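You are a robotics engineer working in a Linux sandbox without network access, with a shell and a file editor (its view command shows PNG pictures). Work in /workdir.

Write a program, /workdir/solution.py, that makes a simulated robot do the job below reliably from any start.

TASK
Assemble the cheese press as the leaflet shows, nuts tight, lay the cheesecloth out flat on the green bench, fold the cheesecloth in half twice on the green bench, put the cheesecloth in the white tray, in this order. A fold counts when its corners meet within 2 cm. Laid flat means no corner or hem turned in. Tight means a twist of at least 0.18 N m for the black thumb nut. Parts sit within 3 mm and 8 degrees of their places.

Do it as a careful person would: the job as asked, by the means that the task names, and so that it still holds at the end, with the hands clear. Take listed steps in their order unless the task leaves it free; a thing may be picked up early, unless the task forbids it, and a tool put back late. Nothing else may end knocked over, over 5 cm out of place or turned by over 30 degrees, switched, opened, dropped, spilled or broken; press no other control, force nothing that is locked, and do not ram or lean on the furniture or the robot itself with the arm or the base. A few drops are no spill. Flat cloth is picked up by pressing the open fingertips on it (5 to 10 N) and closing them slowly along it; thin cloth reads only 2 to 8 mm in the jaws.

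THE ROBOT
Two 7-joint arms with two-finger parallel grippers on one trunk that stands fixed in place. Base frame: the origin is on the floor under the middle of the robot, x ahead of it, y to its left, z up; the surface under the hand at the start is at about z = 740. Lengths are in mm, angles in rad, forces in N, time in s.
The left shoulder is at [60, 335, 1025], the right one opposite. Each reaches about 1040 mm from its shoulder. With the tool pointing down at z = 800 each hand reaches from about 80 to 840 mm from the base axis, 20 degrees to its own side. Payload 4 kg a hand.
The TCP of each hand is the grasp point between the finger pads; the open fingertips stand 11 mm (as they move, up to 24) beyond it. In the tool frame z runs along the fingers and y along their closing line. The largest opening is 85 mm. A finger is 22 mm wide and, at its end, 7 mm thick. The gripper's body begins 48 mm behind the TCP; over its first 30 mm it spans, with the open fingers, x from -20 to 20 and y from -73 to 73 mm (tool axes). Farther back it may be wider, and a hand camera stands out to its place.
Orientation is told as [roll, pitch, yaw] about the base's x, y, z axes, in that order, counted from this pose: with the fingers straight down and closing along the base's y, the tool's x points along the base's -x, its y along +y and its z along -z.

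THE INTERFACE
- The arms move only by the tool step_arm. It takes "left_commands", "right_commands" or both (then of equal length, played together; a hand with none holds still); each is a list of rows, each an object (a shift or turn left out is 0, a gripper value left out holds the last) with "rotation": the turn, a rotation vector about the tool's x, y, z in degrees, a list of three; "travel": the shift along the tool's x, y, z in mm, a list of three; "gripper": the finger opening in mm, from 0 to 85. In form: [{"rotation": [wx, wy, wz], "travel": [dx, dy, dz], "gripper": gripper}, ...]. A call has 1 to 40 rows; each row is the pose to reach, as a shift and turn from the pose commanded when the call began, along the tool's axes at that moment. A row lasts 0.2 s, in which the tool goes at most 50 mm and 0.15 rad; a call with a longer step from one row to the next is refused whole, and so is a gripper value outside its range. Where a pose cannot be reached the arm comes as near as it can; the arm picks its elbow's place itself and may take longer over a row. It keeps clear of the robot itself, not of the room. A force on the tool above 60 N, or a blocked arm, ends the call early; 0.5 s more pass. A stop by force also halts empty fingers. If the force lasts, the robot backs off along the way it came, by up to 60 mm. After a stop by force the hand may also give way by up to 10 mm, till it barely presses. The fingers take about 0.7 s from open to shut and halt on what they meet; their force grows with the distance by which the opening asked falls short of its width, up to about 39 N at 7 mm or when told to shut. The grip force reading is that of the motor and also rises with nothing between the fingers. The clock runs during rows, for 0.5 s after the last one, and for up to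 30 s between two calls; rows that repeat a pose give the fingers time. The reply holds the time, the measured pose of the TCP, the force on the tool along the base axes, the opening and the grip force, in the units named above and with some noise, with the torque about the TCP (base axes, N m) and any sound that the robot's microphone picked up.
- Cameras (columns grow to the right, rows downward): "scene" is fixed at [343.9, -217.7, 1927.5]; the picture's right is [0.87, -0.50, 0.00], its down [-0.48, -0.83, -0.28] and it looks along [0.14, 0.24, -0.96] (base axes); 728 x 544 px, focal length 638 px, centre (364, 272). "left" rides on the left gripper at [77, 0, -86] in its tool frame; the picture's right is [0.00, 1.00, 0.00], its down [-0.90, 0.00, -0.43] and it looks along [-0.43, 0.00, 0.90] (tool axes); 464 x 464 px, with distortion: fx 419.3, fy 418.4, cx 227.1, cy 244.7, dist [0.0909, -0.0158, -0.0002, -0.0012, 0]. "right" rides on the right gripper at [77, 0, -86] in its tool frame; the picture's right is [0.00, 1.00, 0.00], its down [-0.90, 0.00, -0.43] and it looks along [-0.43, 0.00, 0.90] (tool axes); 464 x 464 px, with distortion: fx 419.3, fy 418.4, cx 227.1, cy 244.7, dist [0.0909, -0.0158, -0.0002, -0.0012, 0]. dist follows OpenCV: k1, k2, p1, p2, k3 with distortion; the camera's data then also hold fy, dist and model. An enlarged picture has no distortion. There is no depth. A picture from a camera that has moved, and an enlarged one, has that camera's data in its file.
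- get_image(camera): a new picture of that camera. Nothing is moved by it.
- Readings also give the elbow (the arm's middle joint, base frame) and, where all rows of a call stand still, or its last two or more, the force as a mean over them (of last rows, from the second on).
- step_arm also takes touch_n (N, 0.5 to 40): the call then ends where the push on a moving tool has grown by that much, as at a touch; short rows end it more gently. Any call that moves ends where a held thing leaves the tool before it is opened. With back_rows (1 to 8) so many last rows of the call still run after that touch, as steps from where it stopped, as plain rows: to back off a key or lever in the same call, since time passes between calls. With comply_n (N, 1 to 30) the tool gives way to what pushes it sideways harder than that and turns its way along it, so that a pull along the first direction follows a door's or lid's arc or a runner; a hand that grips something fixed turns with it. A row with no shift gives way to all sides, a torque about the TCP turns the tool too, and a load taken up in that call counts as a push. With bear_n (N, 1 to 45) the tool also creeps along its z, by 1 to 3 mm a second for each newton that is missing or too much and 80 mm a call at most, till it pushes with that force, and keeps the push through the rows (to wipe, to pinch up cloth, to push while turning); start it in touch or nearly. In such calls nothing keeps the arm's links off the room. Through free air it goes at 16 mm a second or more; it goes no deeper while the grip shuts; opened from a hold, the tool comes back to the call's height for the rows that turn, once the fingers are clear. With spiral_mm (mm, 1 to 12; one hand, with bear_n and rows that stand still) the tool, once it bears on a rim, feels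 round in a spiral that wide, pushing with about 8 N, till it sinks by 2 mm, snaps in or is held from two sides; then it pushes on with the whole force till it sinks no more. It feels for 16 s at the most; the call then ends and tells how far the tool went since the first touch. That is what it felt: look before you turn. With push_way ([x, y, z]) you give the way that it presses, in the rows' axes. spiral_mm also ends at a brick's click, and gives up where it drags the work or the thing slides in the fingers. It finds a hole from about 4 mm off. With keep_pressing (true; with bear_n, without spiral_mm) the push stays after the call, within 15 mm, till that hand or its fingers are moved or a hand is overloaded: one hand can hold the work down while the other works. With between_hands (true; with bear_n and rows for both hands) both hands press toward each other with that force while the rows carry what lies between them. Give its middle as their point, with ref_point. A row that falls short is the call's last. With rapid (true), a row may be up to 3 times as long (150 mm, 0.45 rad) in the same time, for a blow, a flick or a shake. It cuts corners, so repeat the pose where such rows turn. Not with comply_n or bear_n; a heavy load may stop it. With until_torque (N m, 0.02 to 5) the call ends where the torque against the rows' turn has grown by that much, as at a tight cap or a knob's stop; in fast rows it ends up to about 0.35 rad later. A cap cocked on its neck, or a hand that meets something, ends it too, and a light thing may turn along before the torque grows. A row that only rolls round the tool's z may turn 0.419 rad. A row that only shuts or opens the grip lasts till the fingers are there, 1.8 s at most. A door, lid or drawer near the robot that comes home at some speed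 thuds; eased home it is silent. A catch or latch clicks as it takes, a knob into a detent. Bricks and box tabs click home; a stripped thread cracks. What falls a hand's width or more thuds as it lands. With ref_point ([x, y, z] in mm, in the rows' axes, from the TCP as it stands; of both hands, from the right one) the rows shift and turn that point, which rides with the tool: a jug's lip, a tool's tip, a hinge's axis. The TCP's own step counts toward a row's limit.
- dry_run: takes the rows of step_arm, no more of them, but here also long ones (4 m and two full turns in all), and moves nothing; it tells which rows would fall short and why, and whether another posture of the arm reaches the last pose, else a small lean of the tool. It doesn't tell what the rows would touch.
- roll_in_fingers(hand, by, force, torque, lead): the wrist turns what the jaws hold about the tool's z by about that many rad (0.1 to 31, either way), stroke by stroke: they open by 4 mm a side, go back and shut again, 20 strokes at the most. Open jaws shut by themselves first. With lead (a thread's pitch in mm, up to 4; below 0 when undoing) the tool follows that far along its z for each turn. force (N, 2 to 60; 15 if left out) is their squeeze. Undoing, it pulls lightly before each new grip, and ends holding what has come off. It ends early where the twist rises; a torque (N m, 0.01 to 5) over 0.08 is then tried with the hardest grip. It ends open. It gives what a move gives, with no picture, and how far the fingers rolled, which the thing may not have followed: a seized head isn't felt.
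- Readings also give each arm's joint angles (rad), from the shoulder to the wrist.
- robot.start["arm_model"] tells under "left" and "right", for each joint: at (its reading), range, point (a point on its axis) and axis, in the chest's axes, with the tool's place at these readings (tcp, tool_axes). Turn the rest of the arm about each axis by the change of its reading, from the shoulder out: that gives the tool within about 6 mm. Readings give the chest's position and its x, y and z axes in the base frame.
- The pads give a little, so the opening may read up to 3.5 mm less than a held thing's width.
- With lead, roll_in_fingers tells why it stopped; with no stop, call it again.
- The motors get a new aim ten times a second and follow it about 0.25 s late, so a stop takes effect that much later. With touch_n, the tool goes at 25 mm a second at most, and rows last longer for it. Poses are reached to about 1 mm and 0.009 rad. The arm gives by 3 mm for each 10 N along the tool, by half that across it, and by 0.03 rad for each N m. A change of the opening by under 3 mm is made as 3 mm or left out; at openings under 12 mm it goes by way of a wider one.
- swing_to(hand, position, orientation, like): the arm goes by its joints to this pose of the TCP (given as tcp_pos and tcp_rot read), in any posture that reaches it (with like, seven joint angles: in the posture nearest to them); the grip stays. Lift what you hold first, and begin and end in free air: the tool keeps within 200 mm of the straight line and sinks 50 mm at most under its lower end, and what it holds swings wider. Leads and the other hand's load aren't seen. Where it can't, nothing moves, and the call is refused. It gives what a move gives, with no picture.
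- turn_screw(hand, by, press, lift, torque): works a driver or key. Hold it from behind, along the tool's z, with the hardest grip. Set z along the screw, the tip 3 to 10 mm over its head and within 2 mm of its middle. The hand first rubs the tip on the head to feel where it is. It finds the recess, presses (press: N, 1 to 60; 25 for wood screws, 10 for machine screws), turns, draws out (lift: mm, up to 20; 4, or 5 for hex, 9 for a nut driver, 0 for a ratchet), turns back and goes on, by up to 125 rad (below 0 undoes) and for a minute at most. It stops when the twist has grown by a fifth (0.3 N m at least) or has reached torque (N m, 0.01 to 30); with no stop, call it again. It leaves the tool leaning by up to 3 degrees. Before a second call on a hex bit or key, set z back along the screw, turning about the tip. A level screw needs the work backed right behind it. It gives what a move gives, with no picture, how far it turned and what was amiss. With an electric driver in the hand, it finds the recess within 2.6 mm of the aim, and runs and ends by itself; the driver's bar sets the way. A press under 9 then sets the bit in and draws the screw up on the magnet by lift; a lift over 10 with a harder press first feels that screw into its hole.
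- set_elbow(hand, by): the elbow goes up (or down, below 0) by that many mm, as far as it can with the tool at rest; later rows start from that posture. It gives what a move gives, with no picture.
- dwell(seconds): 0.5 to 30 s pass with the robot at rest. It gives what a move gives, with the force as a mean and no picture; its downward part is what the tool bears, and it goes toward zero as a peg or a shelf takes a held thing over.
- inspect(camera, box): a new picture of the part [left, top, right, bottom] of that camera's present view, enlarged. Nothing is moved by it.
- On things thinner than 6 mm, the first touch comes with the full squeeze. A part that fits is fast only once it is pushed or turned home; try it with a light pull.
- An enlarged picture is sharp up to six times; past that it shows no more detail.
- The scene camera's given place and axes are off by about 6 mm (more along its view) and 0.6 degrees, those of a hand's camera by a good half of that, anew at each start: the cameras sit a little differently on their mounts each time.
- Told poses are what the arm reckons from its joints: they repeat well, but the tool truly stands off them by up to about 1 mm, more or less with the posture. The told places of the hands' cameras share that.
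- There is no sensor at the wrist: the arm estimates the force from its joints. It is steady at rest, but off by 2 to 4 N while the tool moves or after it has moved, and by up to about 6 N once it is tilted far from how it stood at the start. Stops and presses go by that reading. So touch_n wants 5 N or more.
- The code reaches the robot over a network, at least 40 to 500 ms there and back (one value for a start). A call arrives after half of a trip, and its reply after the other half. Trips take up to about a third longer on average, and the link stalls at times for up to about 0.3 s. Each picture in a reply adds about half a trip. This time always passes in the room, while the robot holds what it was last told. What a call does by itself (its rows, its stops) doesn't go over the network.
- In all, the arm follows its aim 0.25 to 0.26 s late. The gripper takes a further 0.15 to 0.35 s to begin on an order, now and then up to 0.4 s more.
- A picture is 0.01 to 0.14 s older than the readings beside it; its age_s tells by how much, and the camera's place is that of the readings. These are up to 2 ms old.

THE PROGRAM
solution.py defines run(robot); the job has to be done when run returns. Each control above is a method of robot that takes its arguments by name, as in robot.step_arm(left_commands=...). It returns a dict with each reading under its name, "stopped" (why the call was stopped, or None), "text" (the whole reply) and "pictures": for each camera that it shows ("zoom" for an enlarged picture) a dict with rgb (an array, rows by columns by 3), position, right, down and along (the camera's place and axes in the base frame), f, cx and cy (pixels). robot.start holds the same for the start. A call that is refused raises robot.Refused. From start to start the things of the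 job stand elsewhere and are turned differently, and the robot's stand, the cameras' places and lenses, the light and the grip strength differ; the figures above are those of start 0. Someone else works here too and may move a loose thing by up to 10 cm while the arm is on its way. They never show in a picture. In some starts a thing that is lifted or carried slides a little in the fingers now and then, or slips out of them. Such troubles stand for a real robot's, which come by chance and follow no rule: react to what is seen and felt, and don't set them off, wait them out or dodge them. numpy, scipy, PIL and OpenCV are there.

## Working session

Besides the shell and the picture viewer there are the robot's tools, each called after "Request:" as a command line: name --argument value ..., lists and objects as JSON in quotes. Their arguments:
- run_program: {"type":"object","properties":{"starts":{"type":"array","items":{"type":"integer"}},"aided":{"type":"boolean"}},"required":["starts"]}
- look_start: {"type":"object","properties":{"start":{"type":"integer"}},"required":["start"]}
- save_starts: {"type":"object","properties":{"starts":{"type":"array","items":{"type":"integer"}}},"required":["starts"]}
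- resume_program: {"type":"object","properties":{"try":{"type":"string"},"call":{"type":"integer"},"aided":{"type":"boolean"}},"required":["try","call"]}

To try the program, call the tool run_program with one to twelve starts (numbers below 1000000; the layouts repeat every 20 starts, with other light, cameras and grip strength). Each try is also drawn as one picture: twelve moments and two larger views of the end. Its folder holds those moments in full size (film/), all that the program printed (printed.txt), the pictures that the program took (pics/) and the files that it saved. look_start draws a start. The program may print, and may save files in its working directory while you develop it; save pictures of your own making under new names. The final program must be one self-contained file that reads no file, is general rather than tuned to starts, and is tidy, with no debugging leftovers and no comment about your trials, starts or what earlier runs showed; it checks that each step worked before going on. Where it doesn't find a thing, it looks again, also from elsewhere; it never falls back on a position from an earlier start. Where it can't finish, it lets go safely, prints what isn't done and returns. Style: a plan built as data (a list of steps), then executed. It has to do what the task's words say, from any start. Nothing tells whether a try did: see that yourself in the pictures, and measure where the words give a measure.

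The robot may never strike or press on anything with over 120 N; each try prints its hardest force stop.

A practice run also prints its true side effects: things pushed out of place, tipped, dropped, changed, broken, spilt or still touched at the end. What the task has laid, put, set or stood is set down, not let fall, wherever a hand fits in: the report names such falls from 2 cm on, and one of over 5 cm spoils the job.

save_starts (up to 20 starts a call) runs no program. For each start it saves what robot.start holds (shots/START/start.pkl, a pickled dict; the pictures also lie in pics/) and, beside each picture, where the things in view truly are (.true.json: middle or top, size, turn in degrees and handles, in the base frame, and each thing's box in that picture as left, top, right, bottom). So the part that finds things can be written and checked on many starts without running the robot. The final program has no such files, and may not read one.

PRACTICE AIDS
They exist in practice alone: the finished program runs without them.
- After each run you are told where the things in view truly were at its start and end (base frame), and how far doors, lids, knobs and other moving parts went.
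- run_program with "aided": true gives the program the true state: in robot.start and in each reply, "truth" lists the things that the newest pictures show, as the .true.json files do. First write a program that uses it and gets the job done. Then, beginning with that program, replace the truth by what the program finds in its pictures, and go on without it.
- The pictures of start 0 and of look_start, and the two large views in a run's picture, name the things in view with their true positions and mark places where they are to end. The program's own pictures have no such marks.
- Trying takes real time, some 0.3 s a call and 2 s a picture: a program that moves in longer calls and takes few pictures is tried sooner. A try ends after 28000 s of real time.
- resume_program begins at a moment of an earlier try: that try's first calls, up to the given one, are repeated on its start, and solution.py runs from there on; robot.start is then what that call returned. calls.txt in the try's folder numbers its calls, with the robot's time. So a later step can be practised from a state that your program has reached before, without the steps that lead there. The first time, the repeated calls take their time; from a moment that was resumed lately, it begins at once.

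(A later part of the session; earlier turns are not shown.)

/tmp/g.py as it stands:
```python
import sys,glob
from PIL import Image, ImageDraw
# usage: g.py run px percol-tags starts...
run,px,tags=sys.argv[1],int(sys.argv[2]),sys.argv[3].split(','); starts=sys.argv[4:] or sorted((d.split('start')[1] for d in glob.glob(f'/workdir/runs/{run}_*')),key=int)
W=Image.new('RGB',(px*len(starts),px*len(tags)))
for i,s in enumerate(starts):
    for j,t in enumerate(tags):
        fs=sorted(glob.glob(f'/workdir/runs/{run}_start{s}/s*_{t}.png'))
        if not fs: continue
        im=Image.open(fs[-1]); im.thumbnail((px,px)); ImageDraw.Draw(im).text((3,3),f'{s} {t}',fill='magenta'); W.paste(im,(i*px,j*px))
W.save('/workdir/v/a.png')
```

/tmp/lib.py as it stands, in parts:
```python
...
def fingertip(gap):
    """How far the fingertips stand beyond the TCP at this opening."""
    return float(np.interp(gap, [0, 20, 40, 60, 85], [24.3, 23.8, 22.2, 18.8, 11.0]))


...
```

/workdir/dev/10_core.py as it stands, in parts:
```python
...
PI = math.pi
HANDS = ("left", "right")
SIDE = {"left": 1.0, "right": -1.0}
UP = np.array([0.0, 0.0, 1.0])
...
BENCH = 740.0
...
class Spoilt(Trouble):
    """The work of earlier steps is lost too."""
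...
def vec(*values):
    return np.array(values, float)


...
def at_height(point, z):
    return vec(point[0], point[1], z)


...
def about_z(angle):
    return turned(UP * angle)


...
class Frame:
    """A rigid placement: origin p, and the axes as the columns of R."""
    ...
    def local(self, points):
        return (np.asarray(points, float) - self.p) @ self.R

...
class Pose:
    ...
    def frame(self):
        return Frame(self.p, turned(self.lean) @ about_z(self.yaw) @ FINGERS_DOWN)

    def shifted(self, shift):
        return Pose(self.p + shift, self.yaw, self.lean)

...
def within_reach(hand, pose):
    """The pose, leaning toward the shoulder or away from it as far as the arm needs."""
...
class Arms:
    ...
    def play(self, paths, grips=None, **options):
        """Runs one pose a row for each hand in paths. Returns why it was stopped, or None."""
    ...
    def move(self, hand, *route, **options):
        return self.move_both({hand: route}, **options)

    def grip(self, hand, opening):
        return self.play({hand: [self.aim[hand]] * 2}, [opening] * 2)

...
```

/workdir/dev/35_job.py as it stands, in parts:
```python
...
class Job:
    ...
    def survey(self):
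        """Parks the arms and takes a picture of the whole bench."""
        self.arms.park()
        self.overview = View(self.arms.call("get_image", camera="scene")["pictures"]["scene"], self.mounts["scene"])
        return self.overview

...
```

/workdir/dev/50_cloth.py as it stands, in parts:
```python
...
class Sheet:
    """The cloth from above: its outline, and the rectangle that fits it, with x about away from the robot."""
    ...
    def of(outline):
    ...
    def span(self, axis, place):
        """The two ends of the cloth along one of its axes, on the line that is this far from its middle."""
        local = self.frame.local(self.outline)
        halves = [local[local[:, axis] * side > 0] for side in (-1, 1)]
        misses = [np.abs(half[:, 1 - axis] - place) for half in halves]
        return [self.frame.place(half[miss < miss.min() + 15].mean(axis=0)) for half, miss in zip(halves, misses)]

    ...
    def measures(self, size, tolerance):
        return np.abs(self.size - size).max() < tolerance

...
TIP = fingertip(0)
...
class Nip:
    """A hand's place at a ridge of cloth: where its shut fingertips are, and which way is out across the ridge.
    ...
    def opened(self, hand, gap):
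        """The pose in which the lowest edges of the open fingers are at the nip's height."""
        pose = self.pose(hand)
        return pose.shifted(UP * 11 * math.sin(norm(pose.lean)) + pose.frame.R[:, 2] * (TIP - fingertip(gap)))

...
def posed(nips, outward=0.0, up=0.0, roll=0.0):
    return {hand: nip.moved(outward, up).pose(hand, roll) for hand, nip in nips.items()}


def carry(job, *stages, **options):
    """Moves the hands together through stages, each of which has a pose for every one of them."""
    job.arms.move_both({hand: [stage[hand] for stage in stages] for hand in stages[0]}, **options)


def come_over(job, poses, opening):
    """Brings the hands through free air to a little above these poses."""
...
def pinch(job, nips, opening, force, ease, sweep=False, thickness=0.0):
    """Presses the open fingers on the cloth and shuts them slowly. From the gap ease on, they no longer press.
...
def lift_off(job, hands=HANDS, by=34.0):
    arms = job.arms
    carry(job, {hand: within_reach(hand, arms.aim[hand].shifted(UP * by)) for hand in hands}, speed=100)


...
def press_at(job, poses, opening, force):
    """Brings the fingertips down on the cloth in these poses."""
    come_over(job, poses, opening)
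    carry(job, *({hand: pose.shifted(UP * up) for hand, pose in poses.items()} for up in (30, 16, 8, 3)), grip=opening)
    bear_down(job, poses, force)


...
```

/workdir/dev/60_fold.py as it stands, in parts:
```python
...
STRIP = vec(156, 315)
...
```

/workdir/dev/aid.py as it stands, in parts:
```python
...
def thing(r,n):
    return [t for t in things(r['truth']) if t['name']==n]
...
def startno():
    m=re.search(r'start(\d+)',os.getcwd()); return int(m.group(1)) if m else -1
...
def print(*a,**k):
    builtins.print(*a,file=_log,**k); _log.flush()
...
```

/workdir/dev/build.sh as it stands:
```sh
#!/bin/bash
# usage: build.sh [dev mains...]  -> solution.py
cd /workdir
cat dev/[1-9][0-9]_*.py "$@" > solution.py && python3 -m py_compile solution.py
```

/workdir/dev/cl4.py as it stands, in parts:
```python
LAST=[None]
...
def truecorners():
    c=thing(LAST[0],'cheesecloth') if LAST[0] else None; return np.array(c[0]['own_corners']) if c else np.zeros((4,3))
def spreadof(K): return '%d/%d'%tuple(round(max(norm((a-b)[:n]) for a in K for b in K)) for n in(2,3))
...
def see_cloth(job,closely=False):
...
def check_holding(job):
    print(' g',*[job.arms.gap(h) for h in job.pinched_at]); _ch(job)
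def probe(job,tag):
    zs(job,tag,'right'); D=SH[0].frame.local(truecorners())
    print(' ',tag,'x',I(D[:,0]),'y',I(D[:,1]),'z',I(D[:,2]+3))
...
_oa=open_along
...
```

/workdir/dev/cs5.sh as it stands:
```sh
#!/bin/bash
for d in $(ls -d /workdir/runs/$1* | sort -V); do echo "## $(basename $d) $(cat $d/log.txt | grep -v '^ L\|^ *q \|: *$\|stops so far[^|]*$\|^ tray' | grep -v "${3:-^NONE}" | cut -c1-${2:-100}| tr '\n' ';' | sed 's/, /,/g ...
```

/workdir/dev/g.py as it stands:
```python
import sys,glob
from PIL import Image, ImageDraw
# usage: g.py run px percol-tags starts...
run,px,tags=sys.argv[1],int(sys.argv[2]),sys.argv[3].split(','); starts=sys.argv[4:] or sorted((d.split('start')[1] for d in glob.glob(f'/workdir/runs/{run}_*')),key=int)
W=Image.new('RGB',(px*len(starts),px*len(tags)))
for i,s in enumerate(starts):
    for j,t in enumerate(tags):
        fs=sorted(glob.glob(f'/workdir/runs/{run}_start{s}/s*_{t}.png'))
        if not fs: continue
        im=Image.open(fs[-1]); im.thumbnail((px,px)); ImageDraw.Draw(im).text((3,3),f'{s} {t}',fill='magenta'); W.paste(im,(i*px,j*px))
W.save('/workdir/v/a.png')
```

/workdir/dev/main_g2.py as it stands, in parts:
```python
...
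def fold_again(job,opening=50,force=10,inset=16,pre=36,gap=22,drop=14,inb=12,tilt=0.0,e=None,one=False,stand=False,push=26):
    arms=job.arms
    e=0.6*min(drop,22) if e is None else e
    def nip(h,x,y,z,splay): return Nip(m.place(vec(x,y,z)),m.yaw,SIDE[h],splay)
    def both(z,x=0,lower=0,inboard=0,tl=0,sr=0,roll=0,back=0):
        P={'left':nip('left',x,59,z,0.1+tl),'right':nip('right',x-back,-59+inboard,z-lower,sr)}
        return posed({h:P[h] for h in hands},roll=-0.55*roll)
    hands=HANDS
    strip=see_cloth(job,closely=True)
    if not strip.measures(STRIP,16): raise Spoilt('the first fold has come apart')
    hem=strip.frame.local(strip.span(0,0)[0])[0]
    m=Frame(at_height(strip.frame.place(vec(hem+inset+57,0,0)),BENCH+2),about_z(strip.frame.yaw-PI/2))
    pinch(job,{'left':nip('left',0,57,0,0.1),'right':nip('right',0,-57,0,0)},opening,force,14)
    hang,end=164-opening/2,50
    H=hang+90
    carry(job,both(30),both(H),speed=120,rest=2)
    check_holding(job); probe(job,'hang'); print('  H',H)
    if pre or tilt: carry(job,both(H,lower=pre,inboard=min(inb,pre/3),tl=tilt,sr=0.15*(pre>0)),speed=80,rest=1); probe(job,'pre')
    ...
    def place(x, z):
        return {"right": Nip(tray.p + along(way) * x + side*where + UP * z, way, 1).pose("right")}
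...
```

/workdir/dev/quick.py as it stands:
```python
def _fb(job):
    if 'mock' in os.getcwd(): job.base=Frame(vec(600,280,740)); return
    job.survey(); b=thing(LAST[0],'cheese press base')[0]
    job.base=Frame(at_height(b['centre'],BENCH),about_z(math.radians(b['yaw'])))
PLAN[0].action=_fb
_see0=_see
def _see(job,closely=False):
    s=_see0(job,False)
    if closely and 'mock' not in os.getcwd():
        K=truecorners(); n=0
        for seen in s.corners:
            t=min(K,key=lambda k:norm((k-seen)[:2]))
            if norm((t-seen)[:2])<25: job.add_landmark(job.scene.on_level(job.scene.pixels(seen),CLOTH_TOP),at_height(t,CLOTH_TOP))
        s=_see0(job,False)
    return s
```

View /workdir/v/b.png

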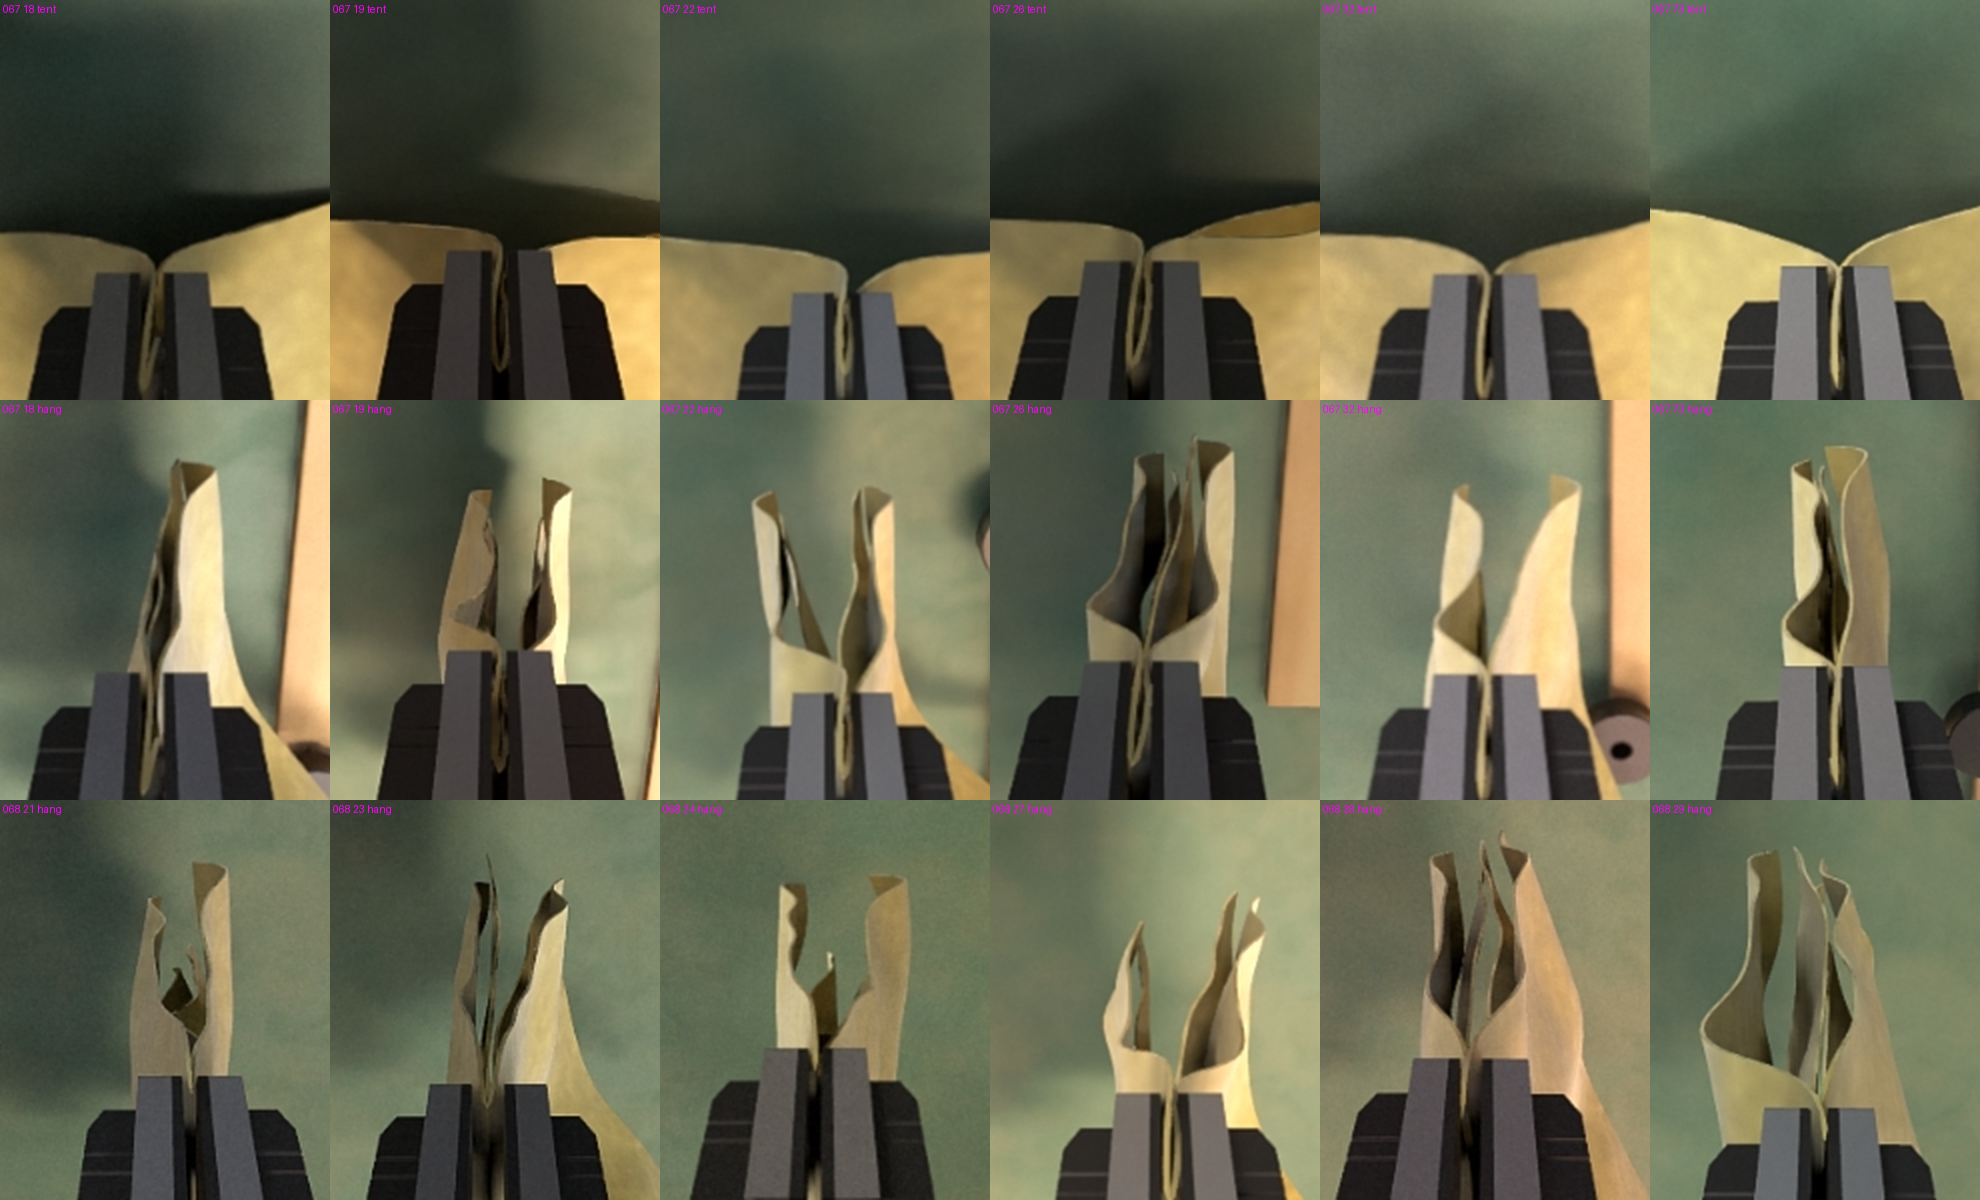

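```bash
cd /workdir; cat > dev/main_g3.py <<'E'
N=startno()
def fold_again(job,opening=48,force=10,inset=16,sp=0.0,h=0,reopen=0,low=1.5,e=0,first=False,drag=0,push=20):
    arms=job.arms
    def nip(h,x,y,z,splay): return Nip(m.place(vec(x,y,z)),m.yaw,SIDE[h],splay)
    def line(x,z,r=0,e=e):
        return posed({'left':nip('left',x,yl+2,z,0.1),'right':nip('right',x-e*r,-59,z-e*(1-r),sp)},roll=-0.55*r)
    def gather(hand,ref,wide):
        def pose(gap): return ref.shifted(UP*(fingertip(gap)-TIP))
        arms.move(hand,pose(wide),speed=60,rest=1); probe(job,'open')
        gaps=[*np.linspace(wide,14,math.ceil((wide-14)/7)+1)[1:],14,0,0,0,0]
        arms.play({hand:[pose(g+4) for g in gaps]},gaps)
    strip=see_cloth(job,closely=True)
    if not strip.measures(STRIP,16): raise Spoilt('the first fold has come apart')
    hem=strip.frame.local(strip.span(0,0)[0])[0]
    m=Frame(at_height(strip.frame.place(vec(hem+inset+57,0,0)),BENCH+2),about_z(strip.frame.yaw-PI/2)); yl=57+16-inset
    P={'left':nip('left',0,yl,0,0.1),'right':nip('right',0,-57,0,sp)}
    if drag:
        press_at(job,{'right':nip('right',0,-57-inset+20,0,0).opened('right',50)},50,5)
        arms.play({'right':[arms.aim['right'].shifted(m.R[:,1]*d) for d in (*np.linspace(4,drag,4),drag)]},bear_n=5); lift_off(job,['right'],25); probe(job,'open')
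    if first:
        come_over(job,posed(P),opening)
        pinch(job,{'left':P['left']},opening,force,14); arms.move('left',arms.aim['left'].shifted(UP*h),speed=60)
        arms.grip('right',reopen); gather('right',nip('right',0,-57,3,sp).pose('right'),reopen); job.pinched_at['right']=arms.aim['right']
    else:
        pinch(job,P,opening,force,14)
        ref=arms.aim['right'].shifted(UP*low); print(' ref',round(ref.p[2]-TIP-BENCH,1))
        if reopen:
            carry(job,{k:arms.aim[k].shifted(UP*max(h,3)) for k in HANDS},speed=60)
            arms.play({'right':[arms.aim['right']]*4},[14,reopen,reopen,reopen]); gather('right',ref,reopen)
    check_holding(job)
    hang,end=164-opening/2,50
    carry(job,line(0,30+e),speed=100,rest=1); probe(job,'tent')
    carry(job,line(0,hang+49),line(end-hang-75,hang+51),speed=130,rest=2)
    check_holding(job); probe(job,'hang')
    carry(job,line(end-hang-75,hang-2),line(end-hang-15,hang-25),line(end-45,40+e*.3,0.7),line(end-12,13,1),line(end,9,1),speed=120,rest=1)
    probe(job,'laid')
    ahead,aims=m.R[:,0],job.arms.aim
    _oa(job,dict.fromkeys(HANDS,ahead+UP*0.52),30)
    carry(job,*({h:within_reach(h,aims[h].shifted(s)) for h in HANDS} for s in (ahead*(push+e/2),ahead*(push+e/2+10)+UP*30)),speed=100)
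    see_cloth(job)
    c=thing(LAST[0],'cheesecloth'); print('top',c and c[0]['top_z'])
VAR={21:{'reopen':64,'e':6},24:{'reopen':60,'h':15,'e':16},23:{'reopen':50,'h':32,'low':7,'e':24},
27:{'first':True,'opening':84,'h':15,'reopen':70},28:{'force':24},29:{'inset':4,'sp':0.25},41:{'inset':7,'sp':0.12,'drag':16}}
A=VAR.get(N,{}); print('V',A)
PLAN[11].action=lambda job:fold_again(job,**A)
for s in PLAN[9:]: s.tries=1
PLAN[9].tries=2
if 'mock' in os.getcwd():
    Sheet.measures=lambda *a:True; Sheet.lies_flat=True; Sheet.corner_gap=lambda *a:0
    PLAN[8].action=lambda job:job.survey()
PLAN=PLAN[:1]+PLAN[8:12]+PLAN[13:]
E
dev/build.sh dev/aid.py dev/cl4.py dev/quick.py dev/main_g3.py && python3 dev/mock.py 41 21 23 24 27 28 29 2>&1 | tail -20; python3 dev/g.py 068 400 zF1 21 23 24 28 29
```

```text
41 calls 101 Not done: put the cloth in the tray
21 calls 100 Not done: put the cloth in the tray
23 calls 100 Not done: put the cloth in the tray
24 calls 100 Not done: put the cloth in the tray
27 calls 101 Not done: put the cloth in the tray
28 calls 95 Not done: put the cloth in the tray
29 calls 95 Not done: put the cloth in the tray
```

View /workdir/v/a.png

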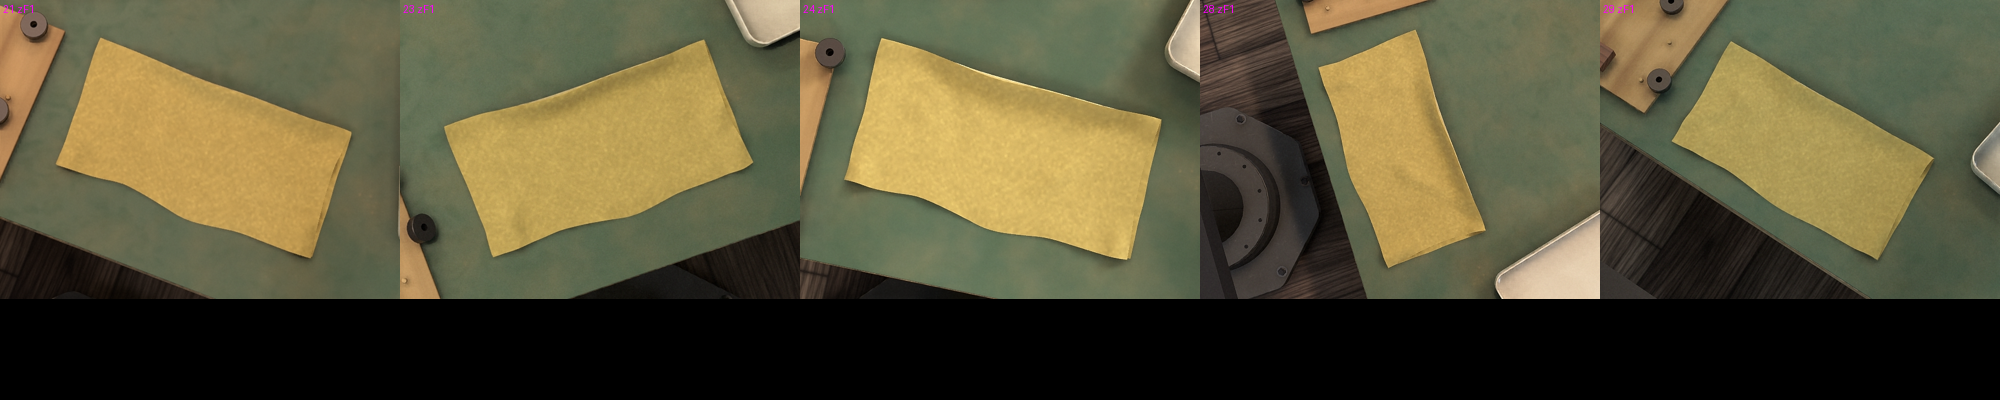

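```bash
cd /workdir; cat > /tmp/prof.py <<'E'
import pickle,glob,runpy,numpy as np,os
os.chdir('/tmp')
src=''.join(open(f).read() for f in sorted(glob.glob('/workdir/dev/[1-9][0-9]_*.py'))); G={'__name__':'x'}
import types,sys; M=types.ModuleType('x'); sys.modules['x']=M; exec(src,M.__dict__); G=M.__dict__
for r,s in [('068',21),('068',23),('068',24),('068',28),('068',29),('067',25),('067',19)]:
  for t in('F0','F1'):
    pic,mount,K=pickle.load(open(glob.glob(f'/workdir/runs/{r}_start{s}/s*_z{t}.pkl')[-1],'rb'))
    sh=G['Sheet'].of(G['cloth_outline'](G['View'](pic,mount))); L=sh.frame.local(sh.outline)
    ys=np.arange(-140,141,20)
    for side in((1,-1) if t=='F0' else (1,-1)):
        P=L[(L[:,0]*side>40)]; print(s,t,'far ' if side>0 else 'near',[int(round(np.abs(P[np.abs(P[:,1]-y)<3,0]).max())) if (np.abs(P[:,1]-y)<3).any() else 0 for y in ys])
    if t=='F0' and s in(21,25):
      for side in(1,-1):
        P=L[(L[:,1]*side>40)]; print(s,t,'left' if side>0 else 'rght',[int(round(np.abs(P[np.abs(P[:,0]-y)<3,1]).max())) for y in ys])
E
python3 /tmp/prof.py
```

```text
21 F0 far  [160, 159, 159, 155, 152, 152, 153, 154, 155, 156, 156, 156, 159, 160, 162]
21 F0 near [155, 154, 154, 154, 156, 159, 161, 160, 157, 153, 151, 152, 155, 158, 158]
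21 F0 left [148, 150, 152, 152, 155, 158, 161, 161, 160, 158, 156, 155, 155, 157, 158]
21 F0 rght [162, 160, 158, 155, 154, 153, 154, 154, 156, 156, 156, 157, 158, 158, 158]
21 F1 far  [80, 79, 78, 78, 78, 78, 78, 77, 77, 77, 77, 79, 80, 81, 81]
21 F1 near [78, 78, 78, 77, 79, 82, 84, 84, 80, 76, 74, 73, 76, 78, 79]
23 F0 far  [160, 159, 159, 156, 154, 153, 155, 156, 157, 158, 158, 159, 160, 161, 162]
23 F0 near [156, 155, 155, 155, 157, 160, 163, 162, 158, 155, 153, 154, 156, 160, 159]
23 F1 far  [82, 80, 78, 78, 78, 77, 77, 76, 75, 75, 77, 80, 82, 83, 84]
23 F1 near [76, 76, 77, 77, 79, 82, 84, 84, 80, 77, 75, 74, 75, 78, 78]
24 F0 far  [161, 161, 160, 156, 154, 153, 154, 157, 157, 159, 158, 158, 159, 160, 162]
24 F0 near [157, 156, 155, 155, 157, 160, 163, 162, 159, 156, 153, 153, 157, 160, 159]
24 F1 far  [83, 81, 78, 78, 78, 78, 78, 76, 76, 76, 77, 80, 83, 84, 85]
24 F1 near [77, 77, 77, 77, 78, 82, 85, 85, 81, 78, 75, 74, 77, 79, 78]
28 F0 far  [161, 161, 160, 157, 154, 153, 154, 156, 158, 158, 158, 159, 160, 160, 161]
28 F0 near [156, 155, 155, 155, 158, 160, 162, 162, 160, 157, 155, 154, 155, 158, 157]
28 F1 far  [82, 80, 78, 78, 77, 77, 76, 75, 75, 75, 77, 80, 83, 84, 85]
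28 F1 near [76, 75, 76, 76, 78, 81, 84, 83, 81, 79, 76, 75, 75, 76, 77]
29 F0 far  [162, 161, 160, 156, 152, 152, 152, 154, 155, 155, 155, 155, 156, 157, 157]
29 F0 near [156, 157, 156, 156, 157, 159, 160, 159, 156, 153, 150, 148, 152, 156, 159]
29 F1 far  [81, 81, 79, 79, 80, 80, 80, 78, 77, 77, 79, 80, 81, 82, 82]
29 F1 near [78, 79, 79, 79, 80, 82, 83, 83, 81, 78, 76, 76, 77, 78, 79]
25 F0 far  [158, 158, 158, 153, 151, 151, 152, 154, 155, 157, 156, 157, 158, 160, 161]
25 F0 near [153, 152, 153, 154, 156, 159, 160, 160, 156, 153, 151, 152, 155, 157, 157]
25 F0 left [147, 149, 151, 152, 153, 156, 159, 160, 158, 156, 155, 154, 154, 155, 156]
25 F0 rght [163, 160, 156, 154, 152, 152, 153, 154, 155, 155, 155, 156, 156, 156, 156]
25 F1 far  [89, 87, 86, 84, 82, 83, 83, 81, 78, 77, 77, 76, 75, 79, 81]
25 F1 near [79, 79, 79, 80, 81, 84, 86, 86, 83, 80, 77, 75, 78, 79, 79]
19 F0 far  [162, 160, 158, 155, 152, 151, 152, 154, 154, 155, 155, 156, 156, 157, 158]
19 F0 near [154, 154, 154, 153, 154, 157, 160, 160, 157, 153, 151, 152, 155, 157, 157]
19 F1 far  [80, 78, 77, 77, 78, 78, 78, 77, 76, 76, 77, 78, 79, 80, 80]
19 F1 near [77, 79, 78, 77, 77, 80, 83, 83, 79, 76, 73, 73, 75, 76, 78]
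```

```bash
cd /workdir; sed -i "s/29:{'inset':4,'sp':0.25},41:{'inset':7,'sp':0.12,'drag':16}/29:{'reopen':84,'h':8,'e':14},41:{'inset':14,'sp':0.12,'drag':22}/; s/nip('right',0,-57-inset+20,0,0)/nip('right',0,-57-inset+16,0,0)/" dev/main_g3.py; dev/build.sh dev/aid.py dev/cl4.py dev/quick.py dev/main_g3.py && python3 dev/mock.py 41 29
```

```text
41 calls 101 Not done: put the cloth in the tray
29 calls 100 Not done: put the cloth in the tray
```

Request:
run_program --starts '[41,21,23,24,27,28,29]' --aided true

```text
start 41: the program ran to its end; ended at 301 s after 124 calls; force stops 0; side effects: none; picture: runs/069_start41/film.png
truly, at the start (base frame, mm): cheese press base middle [638.0, 227.0, 810.0], turned -113.0 degrees; cheese hoop middle [452.0, 393.0, 775.0], turned -155.0 degrees; wooden follower middle [431.0, 252.0, 784.0], turned -91.0 degrees; press bar middle [323.0, 341.0, 765.0], turned -119.0 degrees; black thumb nut middle [369.0, 180.0, 757.0], turned 23.0 degrees; black thumb nut middle [480.0, 176.0, 757.0], turned -160.0 degrees; cheesecloth middle [454.0, -78.0, 750.0], its own corners [[569.0, -176.0, 741.0], [595.0, -12.0, 741.0], [317.0, 18.0, 741.0], [318.0, -195.0, 741.0]], 56% lying open; green bench top [663.0, -170.0, 740.0], turned -90.0 degrees; cloth tray top [523.0, -358.0, 744.0], turned -74.0 degrees; white tray middle [523.0, -358.0, 755.0], turned -74.0 degrees; press parts board middle [392.0, 278.0, 748.0], turned -91.0 degrees
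truly, at the end (base frame, mm): cheese press base middle [638.0, 227.0, 810.0], turned -113.0 degrees; cheese hoop middle [452.0, 393.0, 775.0], turned -155.0 degrees; wooden follower middle [431.0, 252.0, 784.0], turned -91.0 degrees; press bar middle [323.0, 341.0, 765.0], turned -119.0 degrees; black thumb nut middle [369.0, 180.0, 757.0], turned 23.0 degrees; black thumb nut middle [480.0, 176.0, 757.0], turned -160.0 degrees; cheesecloth middle [427.0, -58.0, 742.0], its own corners [[368.0, -218.0, 742.0], [353.0, 96.0, 742.0], [353.0, 90.0, 742.0], [374.0, -217.0, 742.0]], 48% lying open; green bench top [663.0, -170.0, 740.0], turned -90.0 degrees; cloth tray top [523.0, -363.0, 744.0], turned -73.0 degrees; brown shorts middle [661.0, -632.0, 772.0], its own corners (two of the hem, then the upper outer ends) [[618.0, -593.0, 741.0], [638.0, -699.0, 741.0], [666.0, -711.0, 763.0], [575.0, -601.0, 741.0]], the middle of its top edge [675.0, -712.0, 791.0], 21% lying open; white tray middle [523.0, -363.0, 755.0], turned -73.0 degrees; press parts board middle [392.0, 278.0, 748.0], turned -91.0 degrees

start 21: the program ran to its end; ended at 329 s after 138 calls; force stops 0; side effects: none; picture: runs/069_start21/film.png
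truly, at the start (base frame, mm): cheese press base middle [638.0, 226.0, 810.0], turned -113.0 degrees; cheese hoop middle [452.0, 393.0, 775.0], turned -155.0 degrees; wooden follower middle [431.0, 252.0, 784.0], turned -91.0 degrees; press bar middle [323.0, 341.0, 765.0], turned -119.0 degrees; black thumb nut middle [369.0, 179.0, 757.0], turned 23.0 degrees; black thumb nut middle [480.0, 176.0, 757.0], turned -160.0 degrees; cheesecloth middle [454.0, -79.0, 750.0], its own corners [[569.0, -177.0, 741.0], [595.0, -12.0, 741.0], [317.0, 18.0, 741.0], [318.0, -195.0, 741.0]], 56% lying open; green bench top [663.0, -170.0, 740.0], turned -90.0 degrees; cloth tray top [523.0, -358.0, 744.0], turned -74.0 degrees; press parts board middle [392.0, 278.0, 748.0], turned -91.0 degrees; white tray middle [523.0, -358.0, 755.0], turned -74.0 degrees
truly, at the end (base frame, mm): cheese press base middle [638.0, 226.0, 810.0], turned -113.0 degrees; cheese hoop middle [452.0, 393.0, 775.0], turned -155.0 degrees; wooden follower middle [431.0, 252.0, 784.0], turned -91.0 degrees; press bar middle [323.0, 341.0, 765.0], turned -119.0 degrees; black thumb nut middle [369.0, 179.0, 757.0], turned 23.0 degrees; black thumb nut middle [480.0, 176.0, 757.0], turned -160.0 degrees; cheesecloth middle [523.0, -309.0, 750.0], its own corners [[522.0, -217.0, 799.0], [532.0, -242.0, 796.0], [412.0, -290.0, 745.0], [417.0, -277.0, 745.0]], 30% lying open; green bench top [663.0, -170.0, 740.0], turned -90.0 degrees; cloth tray top [525.0, -356.0, 744.0], turned -72.0 degrees; brown shorts middle [661.0, -632.0, 772.0], its own corners (two of the hem, then the upper outer ends) [[618.0, -593.0, 741.0], [638.0, -700.0, 741.0], [666.0, -711.0, 763.0], [575.0, -600.0, 741.0]],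 the middle of its top edge [674.0, -712.0, 791.0], 21% lying open; white tray middle [525.0, -356.0, 755.0], turned -72.0 degrees; press parts board middle [392.0, 278.0, 748.0], turned -91.0 degrees

start 23: the program ran to its end; ended at 314 s after 126 calls; force stops 0; side effects: none; picture: runs/069_start23/film.png
truly, at the start (base frame, mm): cheese press base middle [660.0, 356.0, 810.0], turned 41.0 degrees; cheese hoop middle [461.0, 489.0, 774.0], turned -166.0 degrees; wooden follower middle [446.0, 358.0, 784.0], turned -77.0 degrees; press bar middle [324.0, 395.0, 766.0], turned -87.0 degrees; black thumb nut middle [386.0, 221.0, 753.0], turned 114.0 degrees; black thumb nut middle [453.0, 243.0, 757.0], turned -112.0 degrees; cheesecloth middle [492.0, 28.0, 748.0], its own corners [[625.0, -88.0, 741.0], [639.0, 96.0, 741.0], [346.0, 119.0, 741.0], [368.0, -100.0, 741.0]], 59% lying open; green bench top [663.0, -70.0, 740.0], turned -90.0 degrees; cloth tray top [585.0, -265.0, 744.0], turned -82.0 degrees; press parts board middle [396.0, 364.0, 748.0], turned -87.0 degrees; white tray middle [585.0, -265.0, 755.0], turned -82.0 degrees
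truly, at the end (base frame, mm): cheese press base middle [660.0, 356.0, 810.0], turned 41.0 degrees; cheese hoop middle [461.0, 489.0, 774.0], turned -166.0 degrees; wooden follower middle [446.0, 358.0, 784.0], turned -77.0 degrees; press bar middle [324.0, 395.0, 766.0], turned -87.0 degrees; black thumb nut middle [386.0, 221.0, 753.0], turned 114.0 degrees; black thumb nut middle [453.0, 243.0, 757.0], turned -112.0 degrees; cheesecloth middle [583.0, -297.0, 748.0], its own corners [[497.0, -233.0, 745.0], [497.0, -234.0, 748.0], [496.0, -239.0, 748.0], [502.0, -236.0, 745.0]], 26% lying open; green bench top [663.0, -70.0, 740.0], turned -90.0 degrees; cloth tray top [591.0, -306.0, 744.0], turned -83.0 degrees; brown shorts middle [661.0, -532.0, 772.0], its own corners (two of the hem, then the upper outer ends) [[618.0, -493.0, 741.0], [638.0, -600.0, 741.0], [666.0, -611.0, 763.0], [575.0, -500.0, 741.0]], the middle of its top edge [674.0, -612.0, 791.0], 21% lying open; press parts board middle [396.0, 364.0, 748.0], turned -87.0 degrees

start 24: the program ran to its end; ended at 299 s after 116 calls; force stops 0; side effects: none; picture: runs/069_start24/film.png
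truly, at the start (base frame, mm): cheese press base middle [595.0, 347.0, 810.0], turned 71.0 degrees; cheese hoop middle [392.0, 456.0, 775.0], turned -137.0 degrees; wooden follower middle [355.0, 326.0, 784.0], turned 59.0 degrees; press bar middle [272.0, 364.0, 766.0], turned -92.0 degrees; black thumb nut middle [427.0, 194.0, 757.0], turned -164.0 degrees; black thumb nut middle [244.0, 205.0, 757.0], turned 128.0 degrees; cheesecloth middle [427.0, -9.0, 749.0], its own corners [[565.0, -77.0, 741.0], [561.0, 83.0, 741.0], [267.0, 54.0, 741.0], [328.0, -158.0, 741.0]], 58% lying open; green bench top [613.0, -120.0, 740.0], turned -90.0 degrees; cloth tray top [564.0, -308.0, 744.0], turned -107.0 degrees; press parts board middle [341.0, 327.0, 748.0], turned -92.0 degrees; white tray middle [564.0, -308.0, 755.0], turned -107.0 degrees
truly, at the end (base frame, mm): cheese press base middle [595.0, 347.0, 810.0], turned 71.0 degrees; cheese hoop middle [392.0, 456.0, 775.0], turned -137.0 degrees; wooden follower middle [355.0, 326.0, 784.0], turned 59.0 degrees; press bar middle [272.0, 364.0, 766.0], turned -92.0 degrees; black thumb nut middle [427.0, 194.0, 757.0], turned -164.0 degrees; black thumb nut middle [244.0, 205.0, 757.0], turned 128.0 degrees; cheesecloth middle [585.0, -282.0, 747.0], its own corners [[550.0, -179.0, 756.0], [550.0, -179.0, 760.0], [526.0, -203.0, 745.0], [541.0, -190.0, 747.0]], 28% lying open; green bench top [613.0, -120.0, 740.0], turned -90.0 degrees; cloth tray top [575.0, -313.0, 744.0], turned -111.0 degrees; brown shorts middle [611.0, -582.0, 772.0], its own corners (two of the hem, then the upper outer ends) [[568.0, -543.0, 741.0], [588.0, -649.0, 741.0], [616.0, -661.0, 763.0], [525.0, -550.0, 741.0]], the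 middle of its top edge [625.0, -662.0, 791.0], 21% lying open; press parts board middle [341.0, 327.0, 748.0], turned -92.0 degrees; white tray middle [575.0, -313.0, 755.0], turned -111.0 degrees

start 27: the program ran to its end; ended at 178 s after 82 calls; force stops 0; side effects: none; picture: runs/069_start27/film.png
truly, at the start (base frame, mm): cheese press base middle [595.0, 396.0, 810.0], turned -108.0 degrees; cheese hoop middle [421.0, 423.0, 775.0], turned -99.0 degrees; wooden follower middle [403.0, 315.0, 784.0], turned -99.0 degrees; press bar middle [304.0, 392.0, 766.0], turned -99.0 degrees; black thumb nut middle [275.0, 232.0, 757.0], turned -114.0 degrees; black thumb nut middle [350.0, 242.0, 757.0], turned -99.0 degrees; cheesecloth middle [403.0, 36.0, 749.0], its own corners [[534.0, -72.0, 741.0], [548.0, 107.0, 741.0], [256.0, 120.0, 741.0], [285.0, -97.0, 741.0]], 57% lying open; green bench top [613.0, -70.0, 740.0], turned -90.0 degrees; cloth tray top [479.0, -266.0, 744.0], turned -94.0 degrees; press parts board middle [368.0, 346.0, 748.0], turned -99.0 degrees; white tray middle [479.0, -266.0, 755.0], turned -94.0 degrees
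truly, at the end (base frame, mm): cheese press base middle [595.0, 396.0, 810.0], turned -108.0 degrees; cheese hoop middle [421.0, 423.0, 775.0], turned -99.0 degrees; wooden follower middle [403.0, 315.0, 784.0], turned -99.0 degrees; press bar middle [304.0, 392.0, 766.0], turned -99.0 degrees; black thumb nut middle [275.0, 232.0, 757.0], turned -114.0 degrees; black thumb nut middle [350.0, 242.0, 757.0], turned -99.0 degrees; cheesecloth middle [421.0, 5.0, 744.0], its own corners [[357.0, -142.0, 741.0], [337.0, 148.0, 742.0], [340.0, 153.0, 743.0], [351.0, -123.0, 742.0]], 49% lying open; green bench top [613.0, -70.0, 740.0], turned -90.0 degrees; cloth tray top [480.0, -272.0, 744.0], turned -95.0 degrees; brown shorts middle [610.0, -533.0, 772.0], its own corners (two of the hem, then the upper outer ends) [[568.0, -494.0, 741.0], [588.0, -600.0, 741.0], [616.0, -611.0, 763.0], [524.0, -502.0, 741.0]], the middle of its top edge [625.0, -613.0, 791.0], 21% lying open; press parts board middle [368.0, 346.0, 748.0], turned -99.0 degrees

start 28: the program ran to its end; ended at 291 s after 121 calls; force stops 0; side effects: none; picture: runs/069_start28/film.png
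truly, at the start (base frame, mm): cheese press base middle [740.0, 286.0, 810.0], turned -23.0 degrees; cheese hoop middle [543.0, 405.0, 775.0], turned 86.0 degrees; wooden follower middle [540.0, 263.0, 784.0], turned -92.0 degrees; press bar middle [467.0, 310.0, 762.0], turned -91.0 degrees; black thumb nut middle [409.0, 295.0, 757.0], turned -133.0 degrees; black thumb nut middle [411.0, 220.0, 757.0], turned -156.0 degrees; cheesecloth middle [646.0, -13.0, 748.0], its own corners [[751.0, -153.0, 741.0], [801.0, 35.0, 741.0], [515.0, 97.0, 741.0], [509.0, -127.0, 741.0]], 58% lying open; green bench top [763.0, -170.0, 740.0], turned -90.0 degrees; cloth tray top [673.0, -319.0, 744.0], turned -78.0 degrees; press parts board middle [501.0, 289.0, 748.0], turned -92.0 degrees; white tray middle [673.0, -319.0, 755.0], turned -78.0 degrees
truly, at the end (base frame, mm): cheese press base middle [740.0, 286.0, 810.0], turned -23.0 degrees; cheese hoop middle [543.0, 405.0, 775.0], turned 86.0 degrees; wooden follower middle [540.0, 263.0, 784.0], turned -92.0 degrees; press bar middle [467.0, 310.0, 762.0], turned -91.0 degrees; black thumb nut middle [409.0, 295.0, 757.0], turned -133.0 degrees; black thumb nut middle [411.0, 220.0, 757.0], turned -156.0 degrees; cheesecloth middle [663.0, -346.0, 749.0], its own corners [[579.0, -273.0, 745.0], [569.0, -277.0, 745.0], [555.0, -337.0, 745.0], [573.0, -346.0, 745.0]], 28% lying open; green bench top [763.0, -170.0, 740.0], turned -90.0 degrees; cloth tray top [680.0, -361.0, 744.0], turned -77.0 degrees; brown shorts middle [761.0, -632.0, 772.0], its own corners (two of the hem, then the upper outer ends) [[718.0, -593.0, 741.0], [738.0, -700.0, 741.0], [766.0, -711.0, 763.0], [675.0, -600.0, 741.0]], the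 middle of its top edge [774.0, -712.0, 791.0], 21% lying open; press parts board middle [501.0, 289.0, 748.0], turned -92.0 degrees

start 29: the program ran to its end; ended at 331 s after 135 calls; force stops 0; side effects: none; picture: runs/069_start29/film.png
truly, at the start (base frame, mm): cheese press base middle [694.0, 291.0, 810.0], turned -84.0 degrees; cheese hoop middle [481.0, 450.0, 775.0], turned -41.0 degrees; wooden follower middle [569.0, 319.0, 781.0], turned -85.0 degrees; press bar middle [380.0, 360.0, 766.0], turned -90.0 degrees; black thumb nut middle [396.0, 196.0, 757.0], turned -101.0 degrees; black thumb nut middle [497.0, 249.0, 757.0], turned -93.0 degrees; cheesecloth middle [608.0, -14.0, 750.0], its own corners [[738.0, -99.0, 741.0], [752.0, 70.0, 741.0], [458.0, 71.0, 741.0], [495.0, -148.0, 741.0]], 59% lying open; green bench top [713.0, -120.0, 740.0], turned -90.0 degrees; cloth tray top [625.0, -311.0, 744.0], turned -99.0 degrees; press parts board middle [450.0, 325.0, 748.0], turned -90.0 degrees; white tray middle [625.0, -311.0, 755.0], turned -99.0 degrees
truly, at the end (base frame, mm): cheese press base middle [694.0, 291.0, 810.0], turned -84.0 degrees; cheese hoop middle [481.0, 450.0, 775.0], turned -41.0 degrees; wooden follower middle [569.0, 319.0, 781.0], turned -85.0 degrees; press bar middle [380.0, 360.0, 766.0], turned -90.0 degrees; black thumb nut middle [396.0, 196.0, 757.0], turned -101.0 degrees; black thumb nut middle [497.0, 249.0, 757.0], turned -93.0 degrees; cheesecloth middle [620.0, -314.0, 747.0], its own corners [[576.0, -219.0, 759.0], [570.0, -218.0, 762.0], [550.0, -241.0, 747.0], [561.0, -232.0, 745.0]], 29% lying open; green bench top [713.0, -120.0, 740.0], turned -90.0 degrees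; cloth tray top [619.0, -343.0, 744.0], turned -99.0 degrees; brown shorts middle [711.0, -582.0, 772.0], its own corners (two of the hem, then the upper outer ends) [[668.0, -543.0, 741.0], [688.0, -650.0, 741.0], [716.0, -661.0, 763.0], [625.0, -550.0, 741.0]], the middle of its top edge [724.0, -662.0, 791.0], 21% lying open; press parts board middle [450.0, 325.0, 748.0], turned -90.0 degrees; white tray middle [619.0, -343.0, 755.0], turned -99.0 degrees
```

```bash
cd /workdir; dev/cs5.sh 069 110 | cut -c1-1100; python3 dev/g.py 069 260 zF1,open,tent,hang,laid,zF2
```

```text
## 069_start21 V {'reopen': 64,'e': 6}; g 2.1 6.8; g 1.5 1.5;F0 [311,311] K [159,-158] [161,158] [-158,145] [-152,-164] 0.99; g 2.5 1.5; g 2.5 1.5;F1 [157,317] miss [3,-4,-2] [-10,-1,1] gap [0,8]; g 4.4 2.5; ref 4.7; open x [-39,-64,-60,-42] y [-161,152,143,-153] z [2,1,2,3]; g 3.2 7.6; tent x [-53,-77,-78,-61] y [-141,133,119,-126] z [2,2,1,3]; g 2.5 6.5; hang x [58,61,-58,-51] y [134,164,175,160] z [1,1,52,50]; laid x [48,64,-64,-53] y [125,141,84,83] z [1,17,1,1]; !! swing_to was refused: it found no way there; nothing moved;F2 [166,172] SPREAD 139/140 x [47,63,-61,-49] y [21,35,-28,-28] z [1,19,1,1];top 771.0; g 1.5; g 1.5; g 1.5;T [163,169] SPREAD 140/142 x [55,58,-60,-53] y [41,25,-39,-27] z [27,43,5,5];put the cloth in the tray: the cloth does not lie inside the tray;Not done: put the cloth in the tray; 
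## 069_start23 V {'reopen': 50,'h': 32,'low': 7,'e': 24}; g 2.0 1.6; g 2.0 1.6;F0 [314,310] K [158,-156] [159,159] [-157,148] [-148,-160] 0.98; g 2.0 2.0; g 2.0 2.0;F1 [156,317] miss [-3,1,-1] [2,-1,-1] gap [0,0]; g 2.8 5.2; ref 10.1; open x [-70,-65,-66,-66] y [-131,134,134,-129] z [1,1,2,2]; g 2.8 2.8; tent x [-71,-72,-74,-67] y [-117,117,116,-115] z [1,1,2,2]; g 2.8 2.8; hang x [-56,-49,-52,-53] y [149,181,180,148] z [36,34,40,41]; laid x [-58,-58,-60,-58] y [102,102,98,91] z [1,4,4,1];F2 [155,158] SPREAD 11/11 x [1,0,-2,1] y [4,4,0,-7] z [1,4,4,1];top 767.0; g 6.4; g 5.2; g 2.8;T [156,158] SPREAD 7/7 x [-1,-1,-2,4] y [3,2,-3,-1] z [5,8,8,5];Done: the press is assembled and the folded cloth lies in the tray.; 
## 069_start24 V {'reopen': 60,'h': 15,'e': 16}; g 2.0 1.5; g 2.0 1.5;F0 [314,314] K [161,-156] [162,156] [-157,148] [-149,-163] 0.99; g 2.0 2.0; g 2.0 2.0;F1 [157,320] miss [2,-2,-2] [-2,-3,0] gap [0,0]; g 2.4 2.4; ref 4.5; open x [-54,-63,-69,-60] y [-146,146,139,-138] z [1,1,1,2]; g 2.4 3.6; tent x [-73,-82,-87,-80] y [-113,111,100,-99] z [1,1,1,2]; g 2.4 3.2; hang x [-59,-61,-70,-65] y [161,170,164,157] z [47,45,63,65]; laid x [-60,-68,-77,-66] y [91,93,78,73] z [1,3,1,1]; #96 step_arm: left hand out of reach,: row 4 (row 4: the arm would meet the;F2 [160,165] SPREAD 22/22 x [8,0,-9,2] y [7,9,-7,-10] z [1,4,1,1];top 765.0; g 5.6; g 2.0; g 2.0;T [161,170] SPREAD 34/37 x [5,5,-10,0] y [11,11,-20,-2] z [16,20,5,7];Done: the press is assembled and the folded cloth lies in the tray.; 
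## 069_start27 V {'first': True,'opening': 84,'h': 15,'reopen': 70}; g 1.6 1.6; g 1.6 1.6;F0 [313,311] K [159,-155] [163,157] [-156,153] [-147,-162] 0.99; g 1.9 1.9; g 1.9 1.9;F1 [155,318] miss [7,-23,-1] [-3,-5,-1] gap [7,25];fold the cloth in half: the corners do not meet;Not done: fold the cloth in half; fold the cloth in half again; put the cloth in the tray; 
## 069_start28 V {'force': 24}; g 2.1 2.1; g 2.1 2.1;F0 [314,310] K [160,-155] [162,157] [-154,150] [-152,-163] 0.99; g 4.4 1.6; g 2.1 1.6; #77 step_arm: right hand out of reach,: row 4 (row 4: joint 6 at its end (1;F1 [156,317] miss [3,0,-2] [-2,-1,-1] gap [0,0]; g 3.7 3.9; ref 4.6; g 3.7 3.9; tent x [-56,-61,-71,-61] y [-139,151,141,-132] z [1,2,2,3]; g 2.3 2.1; hang x [-10,-16,-64,-57] y [189,193,185,162] z [7,8,42,43]; laid x [-6,-13,-65,-50] y [118,123,90,61] z [1,1,1,13];F2 [155,165] SPREAD 73/74 x [23,15,-29,-8] y [25,30,-15,-39] z [1,1,1,13];top 776.0; g 3.7; g 2.1; g 2.1;T [154,170] SPREAD 73/73 x [27,16,-27,-16] y [25,27,-17,-34] z [5,5,5,5];Done: the press is assembled and the folded cloth lies in the tray.; 
## 069_start29 V {'reopen': 84,'h': 8,'e': 14}; g 1.6 0.0;lay the cloth out flat: the right hand does not hold the cloth; g 2.0 1.6; g 2.0 1.6;F0 [311,311] K [157,-155] [162,158] [-158,150] [-153,-161] 1.0; g 1.6 2.0; g 1.6 2.0; #86 step_arm: left hand out of reach,: row 4 (row 4: joint 6 at its end (1 ;F1 [157,317] miss [2,-2,-1] [-2,-2,0] gap [0,0]; g 4.0 4.0; ref 4.7; open x [-53,-68,-69,-55] y [-145,145,141,-142] z [1,1,2,2]; g 2.9 2.0; tent x [-72,-90,-92,-77] y [-113,107,98,-102] z [1,1,1,2]; g 2.3 2.0; hang x [-59,-75,-84,-67] y [161,167,171,159] z [45,48,67,65]; laid x [-63,-77,-84,-72] y [89,87,73,64] z [1,1,1,1];F2 [163,162] SPREAD 25/25 x [11,-1,-10,1] y [10,9,-5,-13] z [1,2,1,1];top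 767.0; g 2.3; g 2.0; g 2.0;T [159,169] SPREAD 34/36 x [10,4,-11,-2] y [11,11,-16,-5] z [19,22,7,5];Done: the press is assembled and the folded cloth lies in the tray.; 
## 069_start41 V {'inset': 14,'sp': 0.12,'drag': 22}; g 0.0 0.0;lay the cloth out flat: the left hand does not hold the cloth; g 3.6 3.6; g 1.9 1.9;F0 [314,310] K [163,-160] [169,155] [-149,145] [-145,-164] 0.99; g 2.4 1.9; g 2.4 1.9;F1 [157,316] miss [-3,1,0] [1,5,-1] gap [0,0]; open x [-57,-57,-58,-53] y [-158,156,152,-159] z [1,2,2,2]; g 6.7 0.0;fold the cloth in half again: the right hand does not hold the cloth;Not done: fold the cloth in half again; put the cloth in the tray; 
```

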